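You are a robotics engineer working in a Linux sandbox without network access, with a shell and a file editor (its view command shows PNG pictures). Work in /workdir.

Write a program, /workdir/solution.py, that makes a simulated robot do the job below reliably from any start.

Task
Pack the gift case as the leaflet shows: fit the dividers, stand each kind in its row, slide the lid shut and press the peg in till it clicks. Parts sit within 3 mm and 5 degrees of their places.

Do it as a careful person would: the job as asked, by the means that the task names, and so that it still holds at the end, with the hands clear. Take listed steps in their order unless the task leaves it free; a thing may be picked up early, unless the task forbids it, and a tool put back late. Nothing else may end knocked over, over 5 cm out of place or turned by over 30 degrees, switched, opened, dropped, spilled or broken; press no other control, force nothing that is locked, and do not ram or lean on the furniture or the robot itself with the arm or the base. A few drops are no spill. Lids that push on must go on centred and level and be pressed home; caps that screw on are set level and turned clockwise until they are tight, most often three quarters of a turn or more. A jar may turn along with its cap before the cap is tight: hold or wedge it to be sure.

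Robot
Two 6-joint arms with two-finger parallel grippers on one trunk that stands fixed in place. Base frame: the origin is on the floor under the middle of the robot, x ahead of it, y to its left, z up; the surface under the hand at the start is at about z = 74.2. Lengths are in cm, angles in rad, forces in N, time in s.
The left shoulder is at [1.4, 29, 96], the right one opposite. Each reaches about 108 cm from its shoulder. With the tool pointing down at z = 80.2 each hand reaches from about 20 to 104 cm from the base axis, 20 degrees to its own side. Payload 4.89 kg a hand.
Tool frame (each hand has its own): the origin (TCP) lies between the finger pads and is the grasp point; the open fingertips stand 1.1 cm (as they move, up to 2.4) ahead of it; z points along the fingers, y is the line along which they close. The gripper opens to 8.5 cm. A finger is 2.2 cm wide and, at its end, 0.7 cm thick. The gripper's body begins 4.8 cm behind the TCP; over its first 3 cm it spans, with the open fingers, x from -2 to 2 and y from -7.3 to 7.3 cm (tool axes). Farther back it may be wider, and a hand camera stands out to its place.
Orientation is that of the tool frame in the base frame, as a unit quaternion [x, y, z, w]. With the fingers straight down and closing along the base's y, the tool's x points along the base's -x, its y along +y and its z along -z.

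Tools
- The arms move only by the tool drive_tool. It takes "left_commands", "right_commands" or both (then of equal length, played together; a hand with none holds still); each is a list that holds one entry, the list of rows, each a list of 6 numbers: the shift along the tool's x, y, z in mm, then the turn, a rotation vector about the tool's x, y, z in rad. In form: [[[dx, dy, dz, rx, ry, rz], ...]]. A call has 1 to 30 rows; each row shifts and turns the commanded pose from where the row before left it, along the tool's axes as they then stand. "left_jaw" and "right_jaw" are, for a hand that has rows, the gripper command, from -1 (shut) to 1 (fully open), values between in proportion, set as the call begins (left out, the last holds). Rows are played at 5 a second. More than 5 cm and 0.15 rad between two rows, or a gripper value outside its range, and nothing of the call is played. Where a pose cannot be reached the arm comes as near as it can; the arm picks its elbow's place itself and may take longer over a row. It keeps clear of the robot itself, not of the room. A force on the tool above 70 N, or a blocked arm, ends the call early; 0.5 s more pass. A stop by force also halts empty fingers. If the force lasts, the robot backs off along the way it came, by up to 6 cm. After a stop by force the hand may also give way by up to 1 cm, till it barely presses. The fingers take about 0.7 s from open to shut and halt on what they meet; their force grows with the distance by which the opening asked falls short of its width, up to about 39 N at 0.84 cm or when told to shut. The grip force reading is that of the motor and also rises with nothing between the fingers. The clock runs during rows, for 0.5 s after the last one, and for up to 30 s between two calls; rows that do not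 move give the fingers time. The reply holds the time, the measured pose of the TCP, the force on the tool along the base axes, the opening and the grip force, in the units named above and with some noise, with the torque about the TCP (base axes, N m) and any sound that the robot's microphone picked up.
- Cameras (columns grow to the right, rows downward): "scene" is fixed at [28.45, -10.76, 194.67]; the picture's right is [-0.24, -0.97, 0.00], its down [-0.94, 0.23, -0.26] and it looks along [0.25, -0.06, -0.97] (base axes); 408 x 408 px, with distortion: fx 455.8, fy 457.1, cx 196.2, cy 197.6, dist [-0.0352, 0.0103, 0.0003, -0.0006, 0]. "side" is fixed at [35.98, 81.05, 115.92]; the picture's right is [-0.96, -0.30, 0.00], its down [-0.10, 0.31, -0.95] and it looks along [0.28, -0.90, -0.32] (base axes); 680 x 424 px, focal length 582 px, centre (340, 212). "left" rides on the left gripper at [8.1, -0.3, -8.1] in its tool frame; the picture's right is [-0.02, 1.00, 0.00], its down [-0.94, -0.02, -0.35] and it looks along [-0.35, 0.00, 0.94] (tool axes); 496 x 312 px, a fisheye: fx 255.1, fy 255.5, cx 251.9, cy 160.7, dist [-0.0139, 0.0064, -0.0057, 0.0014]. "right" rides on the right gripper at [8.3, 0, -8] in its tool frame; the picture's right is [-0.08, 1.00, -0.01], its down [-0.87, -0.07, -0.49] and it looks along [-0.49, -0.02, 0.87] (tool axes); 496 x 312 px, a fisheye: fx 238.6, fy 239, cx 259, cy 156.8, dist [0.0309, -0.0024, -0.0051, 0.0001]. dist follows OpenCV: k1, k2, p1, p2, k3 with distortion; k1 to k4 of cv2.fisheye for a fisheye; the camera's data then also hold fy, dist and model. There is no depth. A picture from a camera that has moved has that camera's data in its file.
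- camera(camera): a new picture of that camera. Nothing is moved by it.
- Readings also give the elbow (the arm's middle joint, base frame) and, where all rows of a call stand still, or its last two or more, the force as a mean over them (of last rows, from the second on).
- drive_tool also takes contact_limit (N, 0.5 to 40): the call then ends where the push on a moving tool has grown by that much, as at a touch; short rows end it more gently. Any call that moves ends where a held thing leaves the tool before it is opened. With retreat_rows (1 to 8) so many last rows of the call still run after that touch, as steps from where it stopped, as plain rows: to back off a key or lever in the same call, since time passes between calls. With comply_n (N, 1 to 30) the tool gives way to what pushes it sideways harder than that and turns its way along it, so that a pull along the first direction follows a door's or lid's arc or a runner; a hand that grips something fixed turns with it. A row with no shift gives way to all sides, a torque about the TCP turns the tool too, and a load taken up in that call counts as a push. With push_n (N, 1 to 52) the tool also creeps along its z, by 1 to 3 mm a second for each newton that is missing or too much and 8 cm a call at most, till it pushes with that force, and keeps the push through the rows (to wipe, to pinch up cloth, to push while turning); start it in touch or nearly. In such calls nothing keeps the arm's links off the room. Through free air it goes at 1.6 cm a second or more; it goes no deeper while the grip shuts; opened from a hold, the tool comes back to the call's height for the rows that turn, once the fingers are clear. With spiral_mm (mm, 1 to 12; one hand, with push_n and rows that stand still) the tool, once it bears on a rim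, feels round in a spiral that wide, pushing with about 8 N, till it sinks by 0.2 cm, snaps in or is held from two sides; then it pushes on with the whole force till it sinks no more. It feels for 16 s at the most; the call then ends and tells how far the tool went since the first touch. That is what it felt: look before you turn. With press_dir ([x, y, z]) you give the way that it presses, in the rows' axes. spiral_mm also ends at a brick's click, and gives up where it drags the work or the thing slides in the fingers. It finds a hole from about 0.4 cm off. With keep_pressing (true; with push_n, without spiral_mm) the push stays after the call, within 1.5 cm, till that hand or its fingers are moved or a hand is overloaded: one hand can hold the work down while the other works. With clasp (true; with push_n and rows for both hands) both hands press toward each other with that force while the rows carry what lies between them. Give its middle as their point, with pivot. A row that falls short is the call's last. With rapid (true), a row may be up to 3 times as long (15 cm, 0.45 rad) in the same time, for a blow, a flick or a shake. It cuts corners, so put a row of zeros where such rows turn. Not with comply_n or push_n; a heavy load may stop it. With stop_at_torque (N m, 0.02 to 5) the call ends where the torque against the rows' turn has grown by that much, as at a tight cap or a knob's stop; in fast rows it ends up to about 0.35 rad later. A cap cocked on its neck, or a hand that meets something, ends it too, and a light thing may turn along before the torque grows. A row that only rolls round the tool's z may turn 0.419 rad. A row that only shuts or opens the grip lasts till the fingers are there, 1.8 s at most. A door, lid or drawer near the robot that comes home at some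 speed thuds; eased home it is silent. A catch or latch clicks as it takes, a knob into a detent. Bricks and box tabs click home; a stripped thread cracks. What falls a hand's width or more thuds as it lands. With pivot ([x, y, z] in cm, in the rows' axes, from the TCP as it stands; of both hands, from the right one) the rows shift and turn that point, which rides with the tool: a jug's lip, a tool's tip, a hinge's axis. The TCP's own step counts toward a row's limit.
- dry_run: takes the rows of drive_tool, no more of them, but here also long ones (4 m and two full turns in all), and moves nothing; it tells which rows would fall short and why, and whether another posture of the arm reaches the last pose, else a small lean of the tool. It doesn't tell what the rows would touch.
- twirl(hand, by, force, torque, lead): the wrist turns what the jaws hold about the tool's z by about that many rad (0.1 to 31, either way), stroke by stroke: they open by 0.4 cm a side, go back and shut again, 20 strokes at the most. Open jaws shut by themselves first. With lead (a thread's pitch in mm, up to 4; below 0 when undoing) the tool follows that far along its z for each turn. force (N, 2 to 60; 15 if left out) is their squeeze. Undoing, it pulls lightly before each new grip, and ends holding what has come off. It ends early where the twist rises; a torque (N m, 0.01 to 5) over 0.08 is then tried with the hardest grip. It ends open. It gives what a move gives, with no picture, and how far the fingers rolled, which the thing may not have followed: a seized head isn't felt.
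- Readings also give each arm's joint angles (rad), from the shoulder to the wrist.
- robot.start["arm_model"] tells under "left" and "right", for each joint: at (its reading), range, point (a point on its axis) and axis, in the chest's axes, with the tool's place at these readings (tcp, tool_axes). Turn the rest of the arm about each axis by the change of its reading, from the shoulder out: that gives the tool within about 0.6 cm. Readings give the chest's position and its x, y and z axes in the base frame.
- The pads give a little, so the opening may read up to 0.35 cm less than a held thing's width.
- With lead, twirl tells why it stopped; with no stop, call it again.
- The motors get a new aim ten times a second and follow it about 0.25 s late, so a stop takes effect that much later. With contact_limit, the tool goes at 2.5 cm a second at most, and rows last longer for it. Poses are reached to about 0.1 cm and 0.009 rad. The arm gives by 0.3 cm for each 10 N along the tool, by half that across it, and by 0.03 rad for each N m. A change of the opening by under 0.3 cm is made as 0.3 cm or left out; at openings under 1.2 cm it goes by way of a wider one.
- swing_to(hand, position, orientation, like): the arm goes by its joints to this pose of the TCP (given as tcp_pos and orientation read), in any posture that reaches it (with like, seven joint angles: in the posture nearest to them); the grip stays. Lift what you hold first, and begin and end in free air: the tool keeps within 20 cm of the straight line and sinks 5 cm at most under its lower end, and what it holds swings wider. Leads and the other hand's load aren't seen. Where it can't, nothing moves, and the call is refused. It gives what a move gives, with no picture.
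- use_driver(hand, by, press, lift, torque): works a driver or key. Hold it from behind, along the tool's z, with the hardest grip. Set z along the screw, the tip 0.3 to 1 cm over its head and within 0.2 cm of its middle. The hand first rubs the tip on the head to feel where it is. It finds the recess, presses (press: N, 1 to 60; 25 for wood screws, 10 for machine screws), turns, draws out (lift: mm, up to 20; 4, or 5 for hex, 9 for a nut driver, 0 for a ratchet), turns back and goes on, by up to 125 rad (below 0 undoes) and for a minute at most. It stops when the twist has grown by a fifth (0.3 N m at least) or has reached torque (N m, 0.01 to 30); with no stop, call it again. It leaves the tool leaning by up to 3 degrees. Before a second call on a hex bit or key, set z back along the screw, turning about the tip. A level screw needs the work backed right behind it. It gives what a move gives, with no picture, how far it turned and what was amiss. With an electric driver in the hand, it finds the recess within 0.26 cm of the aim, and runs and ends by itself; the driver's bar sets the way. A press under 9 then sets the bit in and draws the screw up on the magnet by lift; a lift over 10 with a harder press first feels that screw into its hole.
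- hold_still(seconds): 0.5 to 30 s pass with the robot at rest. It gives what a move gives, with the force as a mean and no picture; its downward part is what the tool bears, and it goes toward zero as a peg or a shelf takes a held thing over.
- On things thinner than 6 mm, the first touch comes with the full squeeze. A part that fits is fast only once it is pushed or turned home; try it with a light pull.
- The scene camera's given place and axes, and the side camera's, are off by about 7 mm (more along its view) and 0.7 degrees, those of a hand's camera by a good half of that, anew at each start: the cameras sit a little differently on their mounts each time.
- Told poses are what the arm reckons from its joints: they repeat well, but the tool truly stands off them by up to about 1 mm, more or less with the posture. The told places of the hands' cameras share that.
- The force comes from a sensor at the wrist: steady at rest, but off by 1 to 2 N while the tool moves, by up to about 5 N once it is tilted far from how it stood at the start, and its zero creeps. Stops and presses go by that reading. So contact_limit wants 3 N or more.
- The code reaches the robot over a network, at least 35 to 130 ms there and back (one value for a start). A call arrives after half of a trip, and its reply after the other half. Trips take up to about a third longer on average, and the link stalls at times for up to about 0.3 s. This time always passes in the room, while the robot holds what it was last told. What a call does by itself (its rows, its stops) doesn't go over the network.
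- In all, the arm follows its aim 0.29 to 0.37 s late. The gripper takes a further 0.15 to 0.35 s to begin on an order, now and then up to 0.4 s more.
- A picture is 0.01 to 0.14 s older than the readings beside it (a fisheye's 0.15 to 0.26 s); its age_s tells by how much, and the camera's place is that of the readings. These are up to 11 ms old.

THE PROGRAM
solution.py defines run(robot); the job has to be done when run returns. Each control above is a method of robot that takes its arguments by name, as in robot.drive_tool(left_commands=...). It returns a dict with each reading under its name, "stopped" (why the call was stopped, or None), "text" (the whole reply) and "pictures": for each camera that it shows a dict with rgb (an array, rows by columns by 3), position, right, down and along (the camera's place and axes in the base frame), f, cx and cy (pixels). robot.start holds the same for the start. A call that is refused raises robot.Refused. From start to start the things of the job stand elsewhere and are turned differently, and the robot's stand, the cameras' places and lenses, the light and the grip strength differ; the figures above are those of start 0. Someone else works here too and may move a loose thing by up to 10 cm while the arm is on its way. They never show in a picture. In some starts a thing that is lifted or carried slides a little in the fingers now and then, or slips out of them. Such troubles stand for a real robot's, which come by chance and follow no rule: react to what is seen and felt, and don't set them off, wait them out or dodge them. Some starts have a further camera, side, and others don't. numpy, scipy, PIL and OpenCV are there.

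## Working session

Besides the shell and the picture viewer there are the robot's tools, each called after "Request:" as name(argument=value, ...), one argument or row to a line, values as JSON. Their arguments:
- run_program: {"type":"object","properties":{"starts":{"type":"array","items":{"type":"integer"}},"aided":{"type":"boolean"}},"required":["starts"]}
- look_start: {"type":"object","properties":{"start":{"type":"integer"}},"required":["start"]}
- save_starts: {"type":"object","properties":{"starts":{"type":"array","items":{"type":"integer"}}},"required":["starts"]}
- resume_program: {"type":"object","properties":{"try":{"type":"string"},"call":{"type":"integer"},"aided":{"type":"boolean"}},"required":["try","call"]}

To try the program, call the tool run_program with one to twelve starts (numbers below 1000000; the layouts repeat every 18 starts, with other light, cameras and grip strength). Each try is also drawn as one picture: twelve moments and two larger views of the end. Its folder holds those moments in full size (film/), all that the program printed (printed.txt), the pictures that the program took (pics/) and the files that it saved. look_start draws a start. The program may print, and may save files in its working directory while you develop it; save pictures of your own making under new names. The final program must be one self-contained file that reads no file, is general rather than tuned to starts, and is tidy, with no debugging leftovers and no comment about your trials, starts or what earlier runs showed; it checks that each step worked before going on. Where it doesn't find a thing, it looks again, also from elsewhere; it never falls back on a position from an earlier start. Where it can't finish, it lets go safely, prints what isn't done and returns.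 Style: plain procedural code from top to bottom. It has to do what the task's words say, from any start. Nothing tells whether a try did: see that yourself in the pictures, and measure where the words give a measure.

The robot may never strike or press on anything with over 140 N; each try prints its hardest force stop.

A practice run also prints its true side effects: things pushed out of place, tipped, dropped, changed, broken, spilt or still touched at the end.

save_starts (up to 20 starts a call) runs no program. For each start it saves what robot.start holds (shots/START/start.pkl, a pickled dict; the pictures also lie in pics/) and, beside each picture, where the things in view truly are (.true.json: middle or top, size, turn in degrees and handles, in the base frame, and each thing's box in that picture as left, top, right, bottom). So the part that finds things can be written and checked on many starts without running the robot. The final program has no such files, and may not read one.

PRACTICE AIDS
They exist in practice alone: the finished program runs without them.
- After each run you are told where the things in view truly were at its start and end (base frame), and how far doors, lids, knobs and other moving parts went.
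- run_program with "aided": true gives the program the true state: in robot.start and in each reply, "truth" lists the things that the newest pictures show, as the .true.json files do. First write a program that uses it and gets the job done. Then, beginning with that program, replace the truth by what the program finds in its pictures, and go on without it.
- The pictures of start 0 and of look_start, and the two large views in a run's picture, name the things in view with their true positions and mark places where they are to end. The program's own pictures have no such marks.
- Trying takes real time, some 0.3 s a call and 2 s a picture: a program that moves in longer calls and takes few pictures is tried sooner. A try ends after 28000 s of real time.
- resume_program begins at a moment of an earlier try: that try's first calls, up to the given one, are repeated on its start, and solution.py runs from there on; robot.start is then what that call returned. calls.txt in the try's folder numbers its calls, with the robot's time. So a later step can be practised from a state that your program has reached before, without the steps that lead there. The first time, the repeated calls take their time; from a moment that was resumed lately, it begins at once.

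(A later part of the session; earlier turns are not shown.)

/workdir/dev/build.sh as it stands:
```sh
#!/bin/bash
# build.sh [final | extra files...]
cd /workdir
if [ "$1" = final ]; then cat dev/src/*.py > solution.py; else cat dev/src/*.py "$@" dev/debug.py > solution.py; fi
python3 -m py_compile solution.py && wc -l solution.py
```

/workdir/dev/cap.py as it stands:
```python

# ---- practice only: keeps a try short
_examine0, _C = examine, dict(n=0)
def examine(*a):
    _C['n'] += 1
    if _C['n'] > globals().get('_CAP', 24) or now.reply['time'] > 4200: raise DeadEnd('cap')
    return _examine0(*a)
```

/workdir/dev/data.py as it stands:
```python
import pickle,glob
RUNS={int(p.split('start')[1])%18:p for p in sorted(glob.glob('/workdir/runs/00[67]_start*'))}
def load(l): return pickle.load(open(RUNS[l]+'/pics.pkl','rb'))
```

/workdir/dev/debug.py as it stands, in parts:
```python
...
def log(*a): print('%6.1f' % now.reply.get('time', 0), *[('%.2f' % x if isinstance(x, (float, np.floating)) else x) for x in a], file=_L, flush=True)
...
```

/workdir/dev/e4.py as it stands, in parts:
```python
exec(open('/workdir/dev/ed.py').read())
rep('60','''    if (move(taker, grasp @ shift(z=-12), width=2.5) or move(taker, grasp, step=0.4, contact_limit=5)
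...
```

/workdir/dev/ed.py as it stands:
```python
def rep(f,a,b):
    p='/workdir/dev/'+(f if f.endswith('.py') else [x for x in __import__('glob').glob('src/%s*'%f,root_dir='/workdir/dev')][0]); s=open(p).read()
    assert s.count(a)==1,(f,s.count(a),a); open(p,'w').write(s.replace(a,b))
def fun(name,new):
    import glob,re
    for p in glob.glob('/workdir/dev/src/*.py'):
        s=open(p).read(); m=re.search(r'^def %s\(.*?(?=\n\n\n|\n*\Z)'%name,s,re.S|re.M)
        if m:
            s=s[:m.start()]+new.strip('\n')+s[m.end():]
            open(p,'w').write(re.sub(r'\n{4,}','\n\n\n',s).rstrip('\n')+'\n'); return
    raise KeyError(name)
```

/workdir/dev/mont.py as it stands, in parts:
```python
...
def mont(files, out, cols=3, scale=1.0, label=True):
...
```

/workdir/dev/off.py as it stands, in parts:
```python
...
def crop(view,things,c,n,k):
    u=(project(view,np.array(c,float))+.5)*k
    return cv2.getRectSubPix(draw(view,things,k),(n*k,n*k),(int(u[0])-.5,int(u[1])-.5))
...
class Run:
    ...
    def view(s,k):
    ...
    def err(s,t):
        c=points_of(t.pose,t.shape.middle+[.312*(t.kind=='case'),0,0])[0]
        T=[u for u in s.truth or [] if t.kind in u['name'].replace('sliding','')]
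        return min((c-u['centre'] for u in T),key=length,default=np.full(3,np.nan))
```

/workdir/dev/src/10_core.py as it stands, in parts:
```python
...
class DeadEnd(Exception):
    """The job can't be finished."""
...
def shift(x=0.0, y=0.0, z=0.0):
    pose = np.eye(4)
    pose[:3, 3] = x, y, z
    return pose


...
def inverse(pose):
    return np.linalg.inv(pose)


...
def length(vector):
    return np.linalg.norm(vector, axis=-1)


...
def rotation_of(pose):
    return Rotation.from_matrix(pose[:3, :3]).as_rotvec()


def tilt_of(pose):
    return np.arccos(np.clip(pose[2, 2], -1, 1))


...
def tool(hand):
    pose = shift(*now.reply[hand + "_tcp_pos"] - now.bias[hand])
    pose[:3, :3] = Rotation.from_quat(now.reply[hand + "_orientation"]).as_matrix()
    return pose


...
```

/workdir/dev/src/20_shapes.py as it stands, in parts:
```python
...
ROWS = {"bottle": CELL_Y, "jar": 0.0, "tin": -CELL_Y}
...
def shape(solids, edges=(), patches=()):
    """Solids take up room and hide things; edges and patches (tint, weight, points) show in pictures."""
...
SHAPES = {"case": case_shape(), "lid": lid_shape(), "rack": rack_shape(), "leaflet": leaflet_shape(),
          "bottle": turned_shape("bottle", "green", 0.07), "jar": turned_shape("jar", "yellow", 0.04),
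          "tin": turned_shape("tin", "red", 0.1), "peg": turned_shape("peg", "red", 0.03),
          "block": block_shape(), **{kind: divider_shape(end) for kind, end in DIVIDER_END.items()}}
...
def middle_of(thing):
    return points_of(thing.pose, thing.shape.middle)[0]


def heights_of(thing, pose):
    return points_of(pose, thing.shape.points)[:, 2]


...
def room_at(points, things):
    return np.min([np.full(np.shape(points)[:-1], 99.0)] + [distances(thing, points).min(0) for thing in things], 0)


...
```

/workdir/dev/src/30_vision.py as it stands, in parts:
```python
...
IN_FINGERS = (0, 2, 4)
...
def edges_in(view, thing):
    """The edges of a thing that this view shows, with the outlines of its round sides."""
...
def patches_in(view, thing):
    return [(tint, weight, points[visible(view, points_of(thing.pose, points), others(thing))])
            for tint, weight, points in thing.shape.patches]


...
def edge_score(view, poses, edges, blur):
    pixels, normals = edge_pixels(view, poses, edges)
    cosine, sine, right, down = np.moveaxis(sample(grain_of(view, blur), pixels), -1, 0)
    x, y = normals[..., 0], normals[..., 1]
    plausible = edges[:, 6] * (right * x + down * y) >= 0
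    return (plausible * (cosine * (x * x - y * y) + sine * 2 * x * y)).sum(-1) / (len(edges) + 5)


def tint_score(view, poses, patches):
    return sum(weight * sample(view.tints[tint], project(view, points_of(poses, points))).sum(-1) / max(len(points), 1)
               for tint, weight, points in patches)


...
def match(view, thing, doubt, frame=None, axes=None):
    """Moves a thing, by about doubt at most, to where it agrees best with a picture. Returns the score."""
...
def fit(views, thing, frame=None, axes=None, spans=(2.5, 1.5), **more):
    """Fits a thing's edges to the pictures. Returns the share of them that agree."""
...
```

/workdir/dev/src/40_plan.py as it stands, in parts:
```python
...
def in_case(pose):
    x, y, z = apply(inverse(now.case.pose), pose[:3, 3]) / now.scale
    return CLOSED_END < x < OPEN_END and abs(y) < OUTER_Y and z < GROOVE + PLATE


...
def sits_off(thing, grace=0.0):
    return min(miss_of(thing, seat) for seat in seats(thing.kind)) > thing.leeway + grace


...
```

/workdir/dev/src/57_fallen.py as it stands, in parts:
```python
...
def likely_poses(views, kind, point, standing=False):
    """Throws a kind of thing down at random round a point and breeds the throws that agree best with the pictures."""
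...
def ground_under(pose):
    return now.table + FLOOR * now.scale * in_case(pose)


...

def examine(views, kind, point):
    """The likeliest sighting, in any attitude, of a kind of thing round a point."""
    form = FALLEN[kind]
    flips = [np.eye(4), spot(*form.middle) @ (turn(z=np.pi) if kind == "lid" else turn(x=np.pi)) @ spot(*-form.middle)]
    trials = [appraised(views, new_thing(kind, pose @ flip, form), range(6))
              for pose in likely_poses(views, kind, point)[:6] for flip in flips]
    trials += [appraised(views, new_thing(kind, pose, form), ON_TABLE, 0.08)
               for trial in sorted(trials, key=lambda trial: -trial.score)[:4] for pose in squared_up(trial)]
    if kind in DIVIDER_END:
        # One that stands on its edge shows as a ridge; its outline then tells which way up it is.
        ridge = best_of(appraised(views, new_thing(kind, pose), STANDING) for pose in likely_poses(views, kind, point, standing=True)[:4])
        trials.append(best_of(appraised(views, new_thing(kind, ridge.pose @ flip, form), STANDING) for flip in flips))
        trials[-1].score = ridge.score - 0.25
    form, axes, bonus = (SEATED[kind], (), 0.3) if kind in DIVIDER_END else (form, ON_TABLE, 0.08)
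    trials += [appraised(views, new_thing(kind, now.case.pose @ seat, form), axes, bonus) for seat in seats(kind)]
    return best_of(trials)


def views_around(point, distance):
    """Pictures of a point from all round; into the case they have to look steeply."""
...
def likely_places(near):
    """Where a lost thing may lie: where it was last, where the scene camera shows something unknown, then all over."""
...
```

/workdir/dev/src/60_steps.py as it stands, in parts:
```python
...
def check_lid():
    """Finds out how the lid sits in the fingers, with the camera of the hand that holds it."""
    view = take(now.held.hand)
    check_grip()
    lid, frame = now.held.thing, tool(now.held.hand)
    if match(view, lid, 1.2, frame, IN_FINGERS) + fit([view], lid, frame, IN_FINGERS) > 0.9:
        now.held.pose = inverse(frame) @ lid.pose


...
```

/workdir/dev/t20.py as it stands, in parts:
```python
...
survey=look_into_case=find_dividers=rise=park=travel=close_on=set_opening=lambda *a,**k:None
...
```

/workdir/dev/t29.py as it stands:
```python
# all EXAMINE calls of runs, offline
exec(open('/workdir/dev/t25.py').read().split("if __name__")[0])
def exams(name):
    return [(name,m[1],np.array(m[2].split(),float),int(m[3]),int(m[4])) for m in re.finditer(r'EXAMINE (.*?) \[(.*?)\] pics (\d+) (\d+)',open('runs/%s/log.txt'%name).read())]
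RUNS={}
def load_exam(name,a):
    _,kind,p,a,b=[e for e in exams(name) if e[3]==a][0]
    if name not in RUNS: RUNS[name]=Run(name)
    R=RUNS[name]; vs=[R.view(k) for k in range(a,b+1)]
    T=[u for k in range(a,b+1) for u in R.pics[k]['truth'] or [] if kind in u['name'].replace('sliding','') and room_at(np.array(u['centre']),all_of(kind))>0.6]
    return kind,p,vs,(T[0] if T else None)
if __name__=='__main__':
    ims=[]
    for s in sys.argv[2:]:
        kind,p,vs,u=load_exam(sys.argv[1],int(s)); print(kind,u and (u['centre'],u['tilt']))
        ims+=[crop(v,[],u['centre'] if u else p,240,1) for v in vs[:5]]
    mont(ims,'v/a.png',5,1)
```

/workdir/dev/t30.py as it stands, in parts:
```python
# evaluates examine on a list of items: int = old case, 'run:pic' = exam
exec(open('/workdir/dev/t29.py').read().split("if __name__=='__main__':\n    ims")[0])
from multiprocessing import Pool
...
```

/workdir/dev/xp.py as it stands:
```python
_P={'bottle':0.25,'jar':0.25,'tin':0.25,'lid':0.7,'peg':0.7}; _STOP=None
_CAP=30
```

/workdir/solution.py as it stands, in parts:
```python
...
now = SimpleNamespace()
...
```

View /workdir/v/a.png

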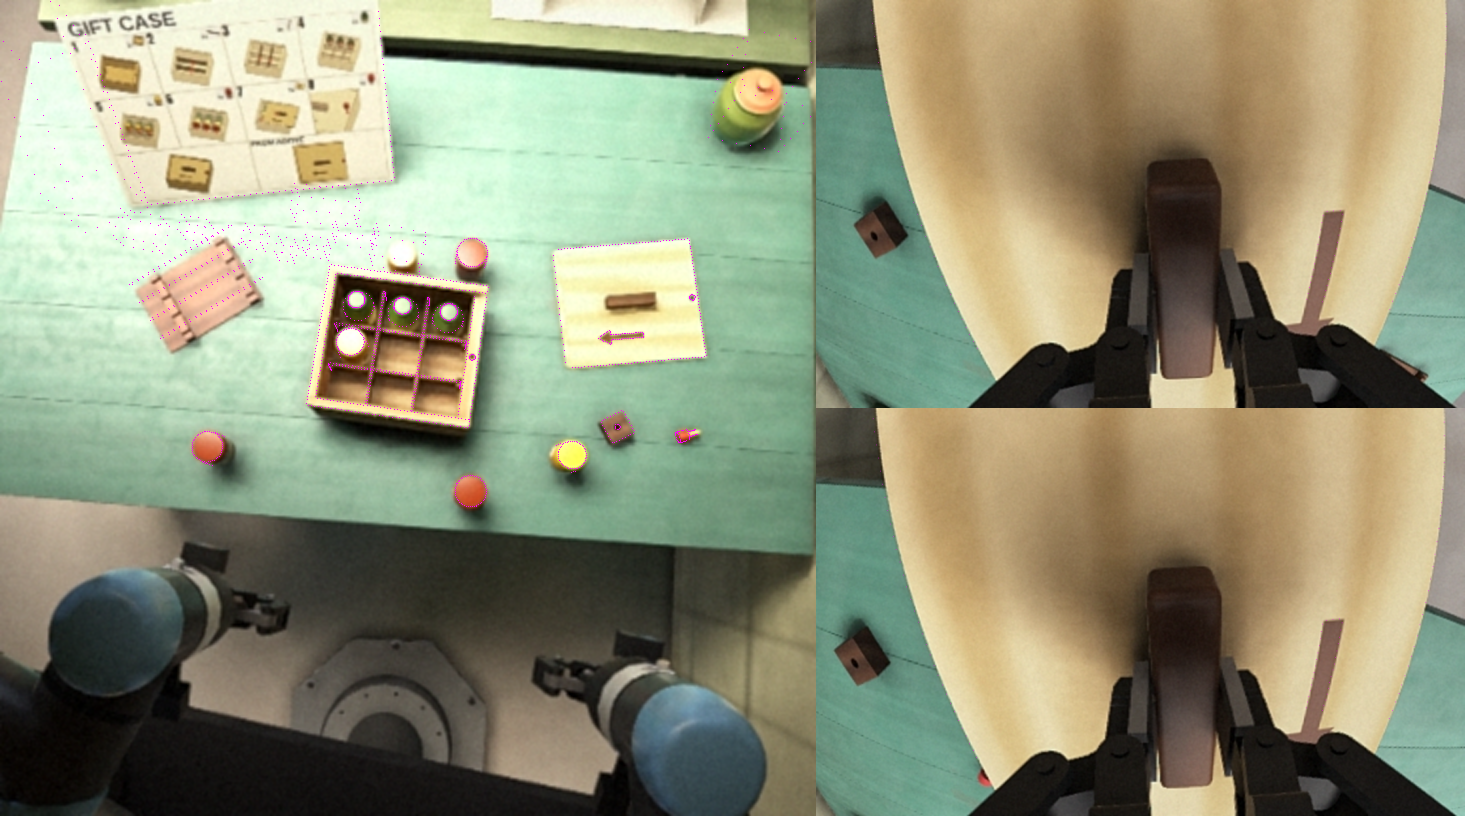

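```bash
cd /workdir && cat > dev/t42.py <<'E'
exec(open('/workdir/dev/off.py').read()); import re
for f in sorted(glob.glob('runs/023_*/log.txt')+glob.glob('runs/031_*/log.txt')):
    ks=[int(x) for x in re.findall(r'load pic (\d+)',open(f).read())]
    if not ks: continue
    R=Run(f.split('/')[1]); R.view(ks[0]); p0=now.held.pose; out=[]
    for k in ks[:5]:
        v=R.view(k); lid,frame=now.held.thing,tool(now.held.hand); lid.pose=frame@p0; e0=R.err(lid)
        s=match(v,lid,1.2,frame,IN_FINGERS)+fit([v],lid,frame,IN_FINGERS); d=inverse(frame@p0)@lid.pose
        u=[u for u in R.truth if 'lid' in u['name']]
        out.append('s%.2f dx%.2f dz%.2f p%.1f (nomerr z%.2f t%s)'%(s,d[0,3],d[2,3],57.3*rotation_of(d)[1],e0[2],u and u[0]['tilt']))
    print(f[5:17],' | '.join(out))
print(u)
E
python3 dev/t42.py; for s in 023_start299 023_start300 031_start362; do echo $s; sed -n '/gripped lid/,/PLACED lid/p' runs/$s/log.txt | cut -c1-110 | head -24; done
```

```text
023_start289 s1.69 dx-0.06 dz0.05 p0.2 (nomerr z0.02 t0)
023_start291 s1.61 dx0.10 dz0.03 p-0.3 (nomerr z0.00 t1)
023_start293 s1.63 dx-0.02 dz-0.01 p-0.3 (nomerr z-0.01 t1)
023_start295 s1.82 dx0.02 dz-0.04 p0.2 (nomerr z-0.11 t0)
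023_start298 s1.72 dx-0.03 dz0.01 p0.2 (nomerr z0.02 t0)
023_start299 s1.67 dx0.00 dz-0.02 p0.0 (nomerr z-0.02 t0) | s1.66 dx0.00 dz0.00 p0.0 (nomerr z-0.03 t1) | s1.59 dx-0.00 dz-0.04 p0.0 (nomerr z0.03 t0) | s1.66 dx-0.00 dz0.01 p0.0 (nomerr z0.05 t0) | s1.72 dx0.00 dz-0.01 p-0.0 (nomerr z0.01 t0)
023_start300 s1.48 dx-0.00 dz0.01 p0.0 (nomerr z-0.01 t0) | s1.46 dx0.00 dz0.03 p-0.0 (nomerr z0.05 t1) | s1.30 dx-0.00 dz0.03 p0.0 (nomerr z0.06 t1) | s1.30 dx-0.00 dz0.04 p0.0 (nomerr z0.09 t0)
023_start301 s1.58 dx-0.04 dz0.03 p-0.0 (nomerr z0.02 t0)
023_start304 s1.52 dx-0.01 dz0.05 p0.5 (nomerr z0.02 t0)
023_start305 s1.38 dx0.04 dz-0.05 p-0.0 (nomerr z-0.06 t0)
031_start360 s1.42 dx-0.02 dz0.02 p0.7 (nomerr z0.08 t0) | s1.54 dx-0.05 dz-0.01 p0.6 (nomerr z0.02 t1) | s1.38 dx-0.05 dz0.02 p0.5 (nomerr z0.00 t0) | s1.40 dx-0.09 dz0.01 p1.5 (nomerr z0.01 t0) | s1.27 dx-0.02 dz0.04 p0.7 (nomerr z0.03 t1)
031_start361 s1.50 dx0.01 dz0.04 p-0.1 (nomerr z-0.00 t0)
031_start362 s1.73 dx-0.01 dz-0.38 p-0.2 (nomerr z0.38 t0) | s1.75 dx0.01 dz-0.35 p-1.2 (nomerr z0.43 t1)
031_start363 s1.66 dx-0.00 dz-0.00 p-0.2 (nomerr z-0.04 t0)
031_start364 s1.53 dx0.02 dz0.03 p0.5 (nomerr z-0.11 t0)
[{'name': 'sliding lid', 'centre': [74.5, -13.0, 87.6], 'size': [21.7, 19.0, 2.7], 'yaw': -86.0, 'tilt': 0, 'foot_top_z': [86.2, 89.0]}]
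023_start299
 998.7  gripped lid right cost 3.13 w 7.86 7.95 slack 0.66 hold [-0.   -0.08  2.65] [ 0.    0.3  -0.96]
1008.4   brought pic 91 err [-0.03 -0.   -0.02] yaw -0.6 tilt 0.2/0
1009.7   load pic 92 err [ 0.02  0.01 -0.04] yaw -0.6 tilt 0.1/0
1021.1    touch [-0.5 -1.1 -4.7] [ 71.2  -12.32  86.64]
1029.0   load pic 93 err [ 0.01 -0.04 -0.03] yaw 0.1 tilt 0.4/1
1030.7    touch [-0.2 -1.7 -2.8] [ 72.55 -21.24  86.68]
1035.7   load pic 94 err [-0.04 -0.07 -0.01] yaw 0.1 tilt 0.2/0
1037.3    touch [-0.3 -1.5 -2.8] [ 72.81 -21.    86.72]
1042.6   load pic 95 err [-0.01 -0.05  0.06] yaw 0.1 tilt 0.2/0
1044.2    touch [-0.1 -1.6 -3.1] [ 72.78 -21.7   86.9 ]
1048.4   load pic 96 err [ 0.01 -0.01  0.01] yaw -0.4 tilt 0.2/0
1050.0    touch [-0.2 -2.6 -2.5] [ 72.95 -21.86  86.38]
1054.0   load pic 97 err [-0.    0.01 -0.01] yaw -0.0 tilt 0.5/0
1055.6    touch [-0.2 -1.4 -2.7] [ 72.53 -21.44  86.66]
1060.4   load pic 98 err [-0.08 -0.09  0.  ] yaw 0.1 tilt 0.3/0
1062.2    touch [-0.4 -1.5 -3.1] [ 73.01 -21.24  86.7 ]
1067.2   load pic 99 err [-0.08 -0.07  0.04] yaw -0.1 tilt 0.0/0
1069.0    touch [ 0.6 -3.4 -2.9] [ 72.95 -21.74  87.15]
1073.2   load pic 100 err [-0.03 -0.04 -0.04] yaw 0.5 tilt 0.0/0
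1075.0    touch [ 0.3 -2.4 -2.7] [ 72.86 -21.77  86.18]
1077.9 !! TROUBLE the lid does not slide (pic 100)
1089.9   case left pic 101 0.99 err [-0.01 -0.1  -0.03] yaw 0.2 tilt 0.0/0
1095.3 survey pic 102 case(69,1|1.0) rack(77,34|2.1) lid(33,-36|4.0) leaf(103,21|3.1) bloc(68,-31|2.4) peg(67,
1113.6   INSPECT pic 105 0.85 slid [ 0.   -0.03 -0.06] [-0.02  0.    0.  ] err [-0.06 -0.04 -0.05] yaw 0.2 til
023_start300
 900.1  gripped lid right cost 2.50 w 2.00 2.00 slack 2.40 hold [0.33 0.   3.58] [-0.25  0.   -0.97]
 901.5 SET DOWN [ 92.5 -20. ]
 918.1    touch [-0.3 -0.4  1.5] [ 92.57 -19.56  78.05]
 921.2   lower -0.03 [-0.3 -0.4  1.5]
 925.5 FETCH lid [ 92.5 -20. ]
 932.5   locate lid right pic 84 True 4.04 err [-0.02  0.01 -0.04] yaw 0.1 tilt 0.0/0
 939.5   locate lid right pic 85 True 4.09 err [-0.04  0.03 -0.04] yaw 0.1 tilt 0.0/0
 945.6  gripped lid right cost 3.64 w 7.98 8.09 slack 0.54 hold [0.   0.12 2.66] [-0.   -0.52 -0.85]
 954.6   brought pic 86 err [-0.07  0.06 -0.01] yaw -0.6 tilt 0.3/0
 956.0   load pic 87 err [-0.17  0.02 -0.01] yaw -0.6 tilt 0.2/0
 967.8    touch [ 1.5 -1.1 -3.5] [75.87 20.11 87.04]
 976.7   load pic 88 err [-0.1  -0.03  0.08] yaw -0.5 tilt 0.4/1
 978.4    touch [ 0.6  1.1 -1. ] [72.11 30.29 87.04]
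 982.7   load pic 89 err [-0.14 -0.05  0.08] yaw -0.4 tilt 0.1/1
 984.4    touch [ 0.2  1.2 -1.3] [71.79 30.16 86.98]
 988.5   load pic 90 err [-0.1  -0.03  0.12] yaw 0.3 tilt 0.2/0
1009.9    touch [-0.3  0.   0.8] [80.35  8.78 86.87]
1020.8   case right pic 91 0.81 err [ 0.05 -0.   -0.06] yaw 0.0 tilt 0.0/0
1020.8   locate lid right pic 91 True 1.74 err [-0.03 -0.07  0.03] yaw 0.1 tilt 0.0/0
1020.8 PLACED lid 0.08
031_start362
 993.6  gripped lid right cost 1.03 w 2.00 2.04 slack 2.40 hold [0.   0.   3.47] [ 0.  0. -1.]
 996.4 FORCED DROP lid [ 79.56 -39.76  79.99]
 997.6 !! TROUBLE the lid has slipped out of the fingers (pic 85)
1007.0   case right pic 86 0.95 err [ 0.01 -0.04  0.  ] yaw 0.3 tilt 0.0/0
1007.0 HUNT lid [ 79.55 -39.77  77.93]
1036.5   EXAMINE lid [ 79.55 -39.77  77.2 ] pics 88 91 score 2.46 at [33.08  5.16  1.42] err [-0.07  0.01  0.0
1073.4   EXAMINE lid [ 79.53 -39.79  74.62] pics 92 95 score 2.45 at [33.08  5.15  1.42] err [-0.09  0.01  0.0
1091.1 survey pic 96 case(74,-7|0.9) rack(81,22|2.2) lid(80,-40|2.4) leaf(100,11|2.6) bloc(58,-39|3.1) peg(61,
1091.1 FETCH lid [ 79.51 -39.79]
1100.4   locate lid right pic 97 True 2.30 err [-0.07  0.02  0.02] yaw -0.1 tilt 0.0/0
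1107.9   locate lid right pic 98 True 2.30 err [-0.05  0.05  0.02] yaw -0.1 tilt 0.0/0
1113.4  gripped lid right cost 1.03 w 2.00 2.00 slack 2.40 hold [0.   0.   3.47] [ 0.  0. -1.]
1123.3   brought pic 99 err [ 0.   -0.07  0.38] yaw 0.2 tilt 0.2/0
1124.7   load pic 100 err [ 0.   -0.05 -0.01] yaw 0.2 tilt 0.2/0
1142.8    touch [ 2.1  1.4 -0.8] [74.09 -9.97 86.77]
1154.5   load pic 101 err [-0.07 -0.01  0.07] yaw 0.2 tilt 0.8/1
1175.6    touch [ 1.8 -1.3 -1. ] [74.01 -7.68 86.78]
1186.8   case right pic 102 0.98 err [-0.08 -0.    0.  ] yaw 0.1 tilt 0.0/0
1186.8   locate lid right pic 102 True 1.53 err [-0.07  0.02  0.1 ] yaw 0.1 tilt 0.0/0
1186.8 PLACED lid 0.11
```

```bash
cd /workdir && python3 - <<'E'
exec(open('/workdir/dev/ed.py').read())
rep('60','''        now.held.pose = inverse(frame) @ lid.pose
''','''        seen, before = inverse(frame) @ lid.pose, now.held.pose
        # A slight tilt can't be told from the picture's noise.
        tilted = length(rotation_of(inverse(before) @ seen)) > 0.016
        now.held.pose = seen if tilted else shift(*(seen - before)[:3, 3]) @ before
''')
E
grep EXAMINE runs/031_start363/log.txt | sed -n 9,14p | cut -c1-170; cat > dev/t43.py <<'E'
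exec(open('/workdir/dev/t29.py').read().split("if __name__=='__main__':\n    ims")[0])
ims=[]
for it in eval(sys.argv[1]):
    kind,p,vs,u=load_exam(*it); b=examine(vs,kind,p)
    f=fit(vs,b,axes=(),spans=(1.5,)); e=[edge_score(v,b.pose,edges_in(v,b),.8) for v in vs]; t=[tint_score(v,b.pose,patches_in(v,b)) for v in vs]
    print(it,kind,'%.2f share %.2f'%(b.score,f),np.array(e).ravel(),np.array(t).ravel(),middle_of(b),u and u['centre'],[len(edges_in(v,b)) for v in vs],len(b.shape.edges))
    ims+=[crop(v,[b],u['centre'] if u else middle_of(b),150,2) for v in vs[:5]]
mont(ims,'v/a.png',5,1)
E
python3 dev/t43.py "[('031_start370',50),('031_start363',121),('031_start363',70),('031_start363',138)]"; sed -n 138,245p dev/src/20_shapes.py
```

```text
1223.3   EXAMINE jar [75.71 -2.16 77.53] pics 121 125 score 0.86 at [ 6.89 -0.61 10.38] err [-0.78  0.52  5.3 ] tilt 16.2/0
1268.1   EXAMINE jar [56.    6.5  77.53] pics 126 130 score 0.85 at [ 5.82 -5.14 11.43] err [-5.4   1.06  6.36] tilt 120.8/0
1294.8   EXAMINE jar [120.75 -42.25  77.53] pics 131 132 score 0.98 at [43.83 45.99  3.47] err [ 49.81 -30.73  -1.61] tilt 63.4/0
1324.7   EXAMINE jar [80.    0.   77.53] pics 133 137 score 0.90 at [ 6.37 -0.39  9.6 ] err [-0.63  1.07  4.53] tilt 36.2/0
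1365.4   EXAMINE jar [65.    0.   77.53] pics 138 142 score 1.41 at [-10.75  -9.92  15.81] err [ 0.02 -0.05 -0.07] tilt 0.2/0
1410.6   EXAMINE jar [64.62  7.35 89.33] pics 143 147 score 1.54 at [-10.73  -9.93  15.81] err [ 0.01 -0.06 -0.06] tilt 0.3/0
('031_start370', 50) bottle 0.97 share 0.44 [0.27 0.13 0.53 0.42 0.43] [0.13 0.28 0.29 0.12 0.08] [ 48.67 -60.48  75.87] [48.6, -60.4, 75.7] [97, 72, 95, 113, 97] 119
('031_start363', 121) jar 0.90 share 0.29 [0.15 0.21 0.05 0.33 0.16] [0.46 0.5  0.35 0.36 0.38] [76.31 -8.65 84.  ] [64.6, 7.4, 89.4] [87, 79, 81, 92, 91] 131
('031_start363', 70) bottle 1.02 share 0.31 [0.17 0.25 0.26 0.42 0.3 ] [0.42 0.43 0.23 0.42 0.5 ] [76.74 -9.9  78.58] [76.5, -10.2, 78.8] [90, 74, 53, 31, 65] 119
('031_start363', 138) jar 1.42 share 0.57 [0.49 0.51 0.5  0.54 0.46] [0.5  0.21 0.24 0.37 0.33] [64.63  7.38 89.33] [64.6, 7.4, 89.4] [78, 80, 62, 88, 61] 131
def turned_shape(kind, tint, chamfer):
    sections = TURNED[kind]
    top_radius, top = sections[-1][2:]
    edges = [outline(circle(top_radius - chamfer, top, 48), lit=False)]
    if kind == "peg":
        edges = [outline(circle(top_radius - chamfer, z, 20), lit=False) for z in (2.0, top)]
        patches = [(tint, 1.0, np.vstack([circle(0.4, 2.5, 4), circle(0.4, 3.1, 4)])),
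                   ("pale", 0.5, grid([0], [0], [0.4, 0.8, 1.2])), ("table", 0.5, grid([0], [-1.7, 1.7], [0.2, 1.2, 4.6])),
                   (tint, -0.8, grid([0], [-1.7, 1.7], [1.0, 2.8, 4.6]))]
    else:
        inside, around = circle(1.8, 5.3, 10), circle(4.0, 6, 10)
        patches = [(tint, 1.0, inside)]
        if kind == "bottle":
            edges.append(outline(circle(2.4, 5.0, 24), lit=False))
        else:
            # The cap shows either its colour or the glare of the lamp.
            cap = circle(top_radius - 0.5, top, 8)
            patches = [("pale", 0.4, cap), (tint, 0.3, cap), (tint, 0.6, circle(1.9, 6.0, 12))]
        patches += [("table", -0.4, inside), ("table", 0.4, around), (tint, -0.4, around)]
    return shape([loft(circle(r0, z0), circle(r1, z1)) for r0, z0, r1, z1 in sections], edges, patches)


def fallen_shape(kind):
    """A shape with edges and patches that serve in any attitude."""
    form = SHAPES[kind]
    if kind in DIVIDER_END:
        end = DIVIDER_END[kind]
        slot, mouth = (CELL_X / 2, DIVIDER_TOP - 0.5) if kind == "long divider" else (CELL_Y / 2, 0.5)
        # Long straight edges abound, so the ends and slots are given as much say as they have.
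        edges = [outline([(-end, y, z), (end, y, z)], False, 1.2, False) for y, z in grid([-0.15, 0.15], [0, DIVIDER_TOP])]
        edges += [outline([(x, y, 0.2), (x, y, DIVIDER_TOP)], False, 0.35, False) for x, y in grid([-end, end], [-0.15, 0.15])]
        edges += [outline([(x + side, y, mouth), (x + side, y, DIVIDER_TOP / 2)], False, 0.4, False)
                  for x, side, y in grid([-slot, slot], [-0.2, 0.2], [-0.15, 0.15])]
        face = grid([1.2 - end, -6.5, -5, -1.7, 0, 1.7, 5, 6.5, end - 1.2], [0], [1.3, 2.1, 2.9, 3.7])
        return shape(form.solids, edges, [("table", -1.0, face[::3]), ("busy", -1.0, face)])
    if kind in TURNED:
        tint, axis = {"bottle": "green", "jar": "yellow"}.get(kind, "red"), np.outer(np.linspace(0.15, 1.85, 6), form.middle)
        return shape(form.solids, [outline(circle(radius, z, 8 + int(8 * radius)), spacing=1, lit=False) for radius, z in RINGS[kind]],
                     [("table", -0.5, axis), (tint, 0.5, axis[4:] if kind == "peg" else axis)])
    return shape(form.solids, [form.edges], [(tint, 0.4 * weight, points) for tint, weight, points in form.patches[:3]])


SHAPES = {"case": case_shape(), "lid": lid_shape(), "rack": rack_shape(), "leaflet": leaflet_shape(),
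          "bottle": turned_shape("bottle", "green", 0.07), "jar": turned_shape("jar", "yellow", 0.04),
          "tin": turned_shape("tin", "red", 0.1), "peg": turned_shape("peg", "red", 0.03),
          "block": block_shape(), **{kind: divider_shape(end) for kind, end in DIVIDER_END.items()}}
FALLEN = {kind: fallen_shape(kind) for kind in (*DIVIDER_END, *TURNED, "lid")}
SEATED = {**SHAPES, **{kind: seated_shape(kind) for kind in DIVIDER_END}}
# A packed thing is in the case. One that is astray has fallen, or sits off its seat by more than its leeway.
Thing = make_dataclass("Thing", ["kind", "pose", "shape", "score", "packed", "astray", "leeway"], eq=False)


def new_thing(kind, pose, form=None):
    return Thing(kind, pose, form or SHAPES[kind], 0.0, False, False, 0.16 if kind in ROWS else 0.36 if kind == "peg" else 0.22)


def points_of(pose, points):
    """Points of a shape in the base frame, for one pose or a stack of them."""
    return now.scale * np.reshape(points, (-1, 3)) @ np.swapaxes(pose[..., :3, :3], -1, -2) + pose[..., None, :3, 3]


def middle_of(thing):
    return points_of(thing.pose, thing.shape.middle)[0]


def heights_of(thing, pose):
    return points_of(pose, thing.shape.points)[:, 2]


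def spot(x=0.0, y=0.0, z=0.0):
    """A shift within a shape."""
    return shift(*now.scale * np.array([x, y, z]))


def tip_ahead(width):
    """How far the fingertips stand ahead of the TCP; the fingers swing forward as they close."""
    return np.sqrt(5.75 ** 2 - (3.7 - (8.54 - width) / 2) ** 2) - 3.3


@lru_cache(maxsize=None)
def gripper_shape(width):
    tip, half = tip_ahead(width), width / 2
    solids = [loft(circle(4.3, -6.8, 10), circle(4.3, -24, 10), 0.5),
              box(3, 10.3, -2.4, 2.4, -13, -8.8, 1.0), box(-6.3, 0, -2.5, 2.5, -17, -11.5, 0.5)]
    for side in (-1, 1):
        def ring(depth, x, inner, outer):
            return rectangle(-x, x, side * inner, side * outer, tip - depth)
        solids += [loft(ring(0, 1.1, half, half + 0.72), ring(3.8, 1.1, half, half + 0.72)),
                   loft(ring(0.7, 0.68, half, half + 1.45), ring(3.8, 0.68, half, half + 1.45)),
                   loft(ring(3.8, 1.42, half, half + 1.5), ring(4.9, 1.42, half, half + 3.15)),
                   loft(ring(4.9, 1.9, half, half + 3.15), ring(9.2, 1.9, min(half, 1.5), 6.2 + 0.17 * half), 0.2)]
    return shape(solids)


def distances(thing, points):
    """How far points lie outside each solid of a thing; the solids count along the first axis."""
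    local = (apply(inverse(thing.pose), points) / now.scale).astype(np.float32)
    return now.scale * np.array([(np.tensordot(solid.faces[:, :3].astype(np.float32), local, (1, -1)).T + solid.faces[:, 3]).T.max(0)
                                 for solid in thing.shape.solids])


def room_at(points, things):
    return np.min([np.full(np.shape(points)[:-1], 99.0)] + [distances(thing, points).min(0) for thing in things], 0)


def inside_table(points):
    """How far points lie inside the table's outline."""
    return -(np.asarray(points)[..., :2] @ now.table_edges[:, :2].T + now.table_edges[:, 2]).max(-1)
```

View /workdir/v/a.png

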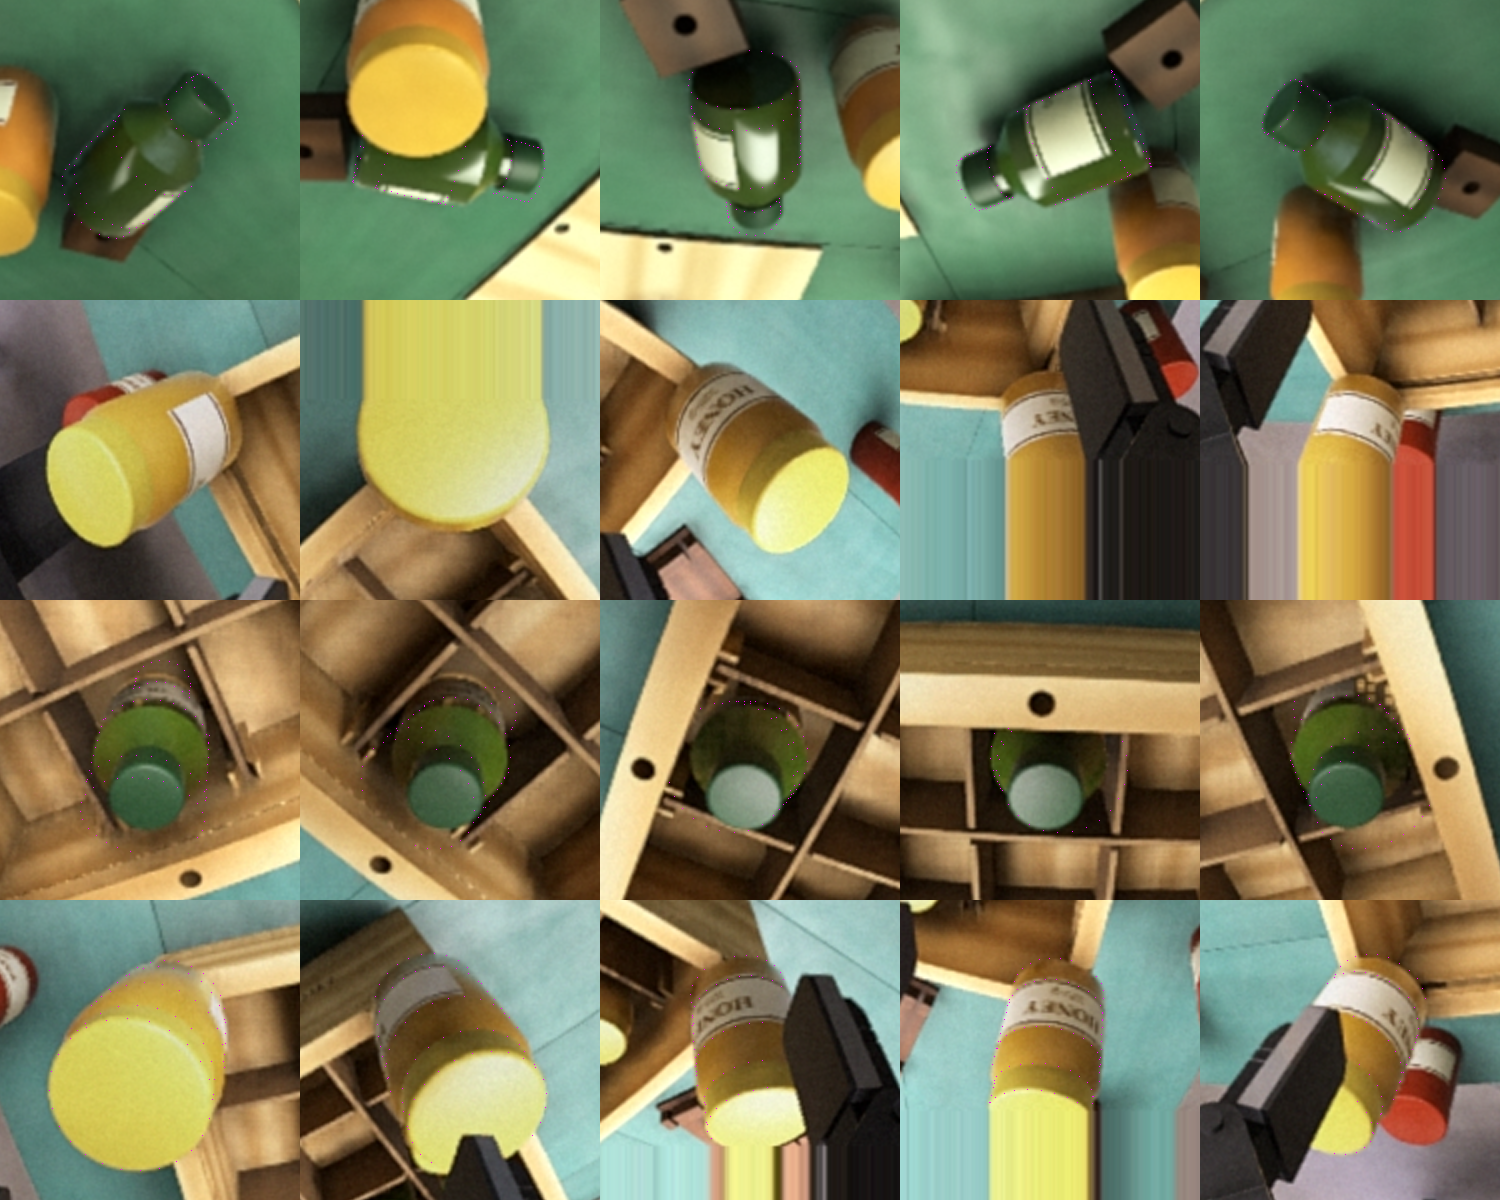

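```bash
cd /workdir && python3 - <<'E'
exec(open('/workdir/dev/ed.py').read())
rep('57','def examine(views, kind, point):','def examine(views, kind, point, hints=()):')
rep('57','for pose in likely_poses(views, kind, point)[:6] for flip in flips]','for pose in [*hints, *likely_poses(views, kind, point)[:6]] for flip in flips]')
fun('hunt','''
def sighting(kind, point):
    """Looks for a kind of thing round a point; what is seen counts once a closer look bears it out."""
    views = views_around(point, 20)
    if len(views) < 2 or (first := examine(views, kind, point)).score < 1.0:
        return None
    views = views_around(middle_of(first), 8 + first.shape.size)
    if len(views) < 2 or (thing := examine(views, kind, middle_of(first), [first.pose])).score < max(1.0, 2.25 - first.score):
        return None
    return thing


def hunt(kind, near):
    """Looks for a lost thing with the hands' cameras, and takes note of how it lies."""
    thing = next((thing for point in likely_places(near) if (thing := sighting(kind, point))), None)
    if thing is None:
        raise DeadEnd("no %s is to be found" % kind)
    thing.pose = shift(z=max(0, ground_under(thing.pose) - heights_of(thing, thing.pose).min())) @ thing.pose
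    thing.packed, thing.astray = in_case(thing.pose), sits_off(thing)
    if kind in ROWS and tilt_of(thing.pose) < 0.001:
        thing.shape = SHAPES[kind]
    now.things = [other for other in now.things if other.kind != "clutter" or room_at(other.pose[:3, 3], [thing]) > 4] + [thing]
    now.lost = None
    survey()
''')
E
echo "_P={}; _STOP=None
_CAP=30" > dev/xp.py; dev/build.sh dev/xp.py dev/cap.py; timeout 500 python3 dev/t20.py 2 13 2>&1 | tail -12 | cut -c1-200
```

```text
2188 solution.py
2 2 relay peg [ 61. -32.]->[ 56. -21.] 57s
13 13 drag case [-2.5  0. ] 23; relay jar [ 67. -26.]->[65.  8.]; drag rack [-5.  5.] 0; relay tin [76. 12.]->[68. 18.]; drag rack [ 5. -5.] 0 106s
```

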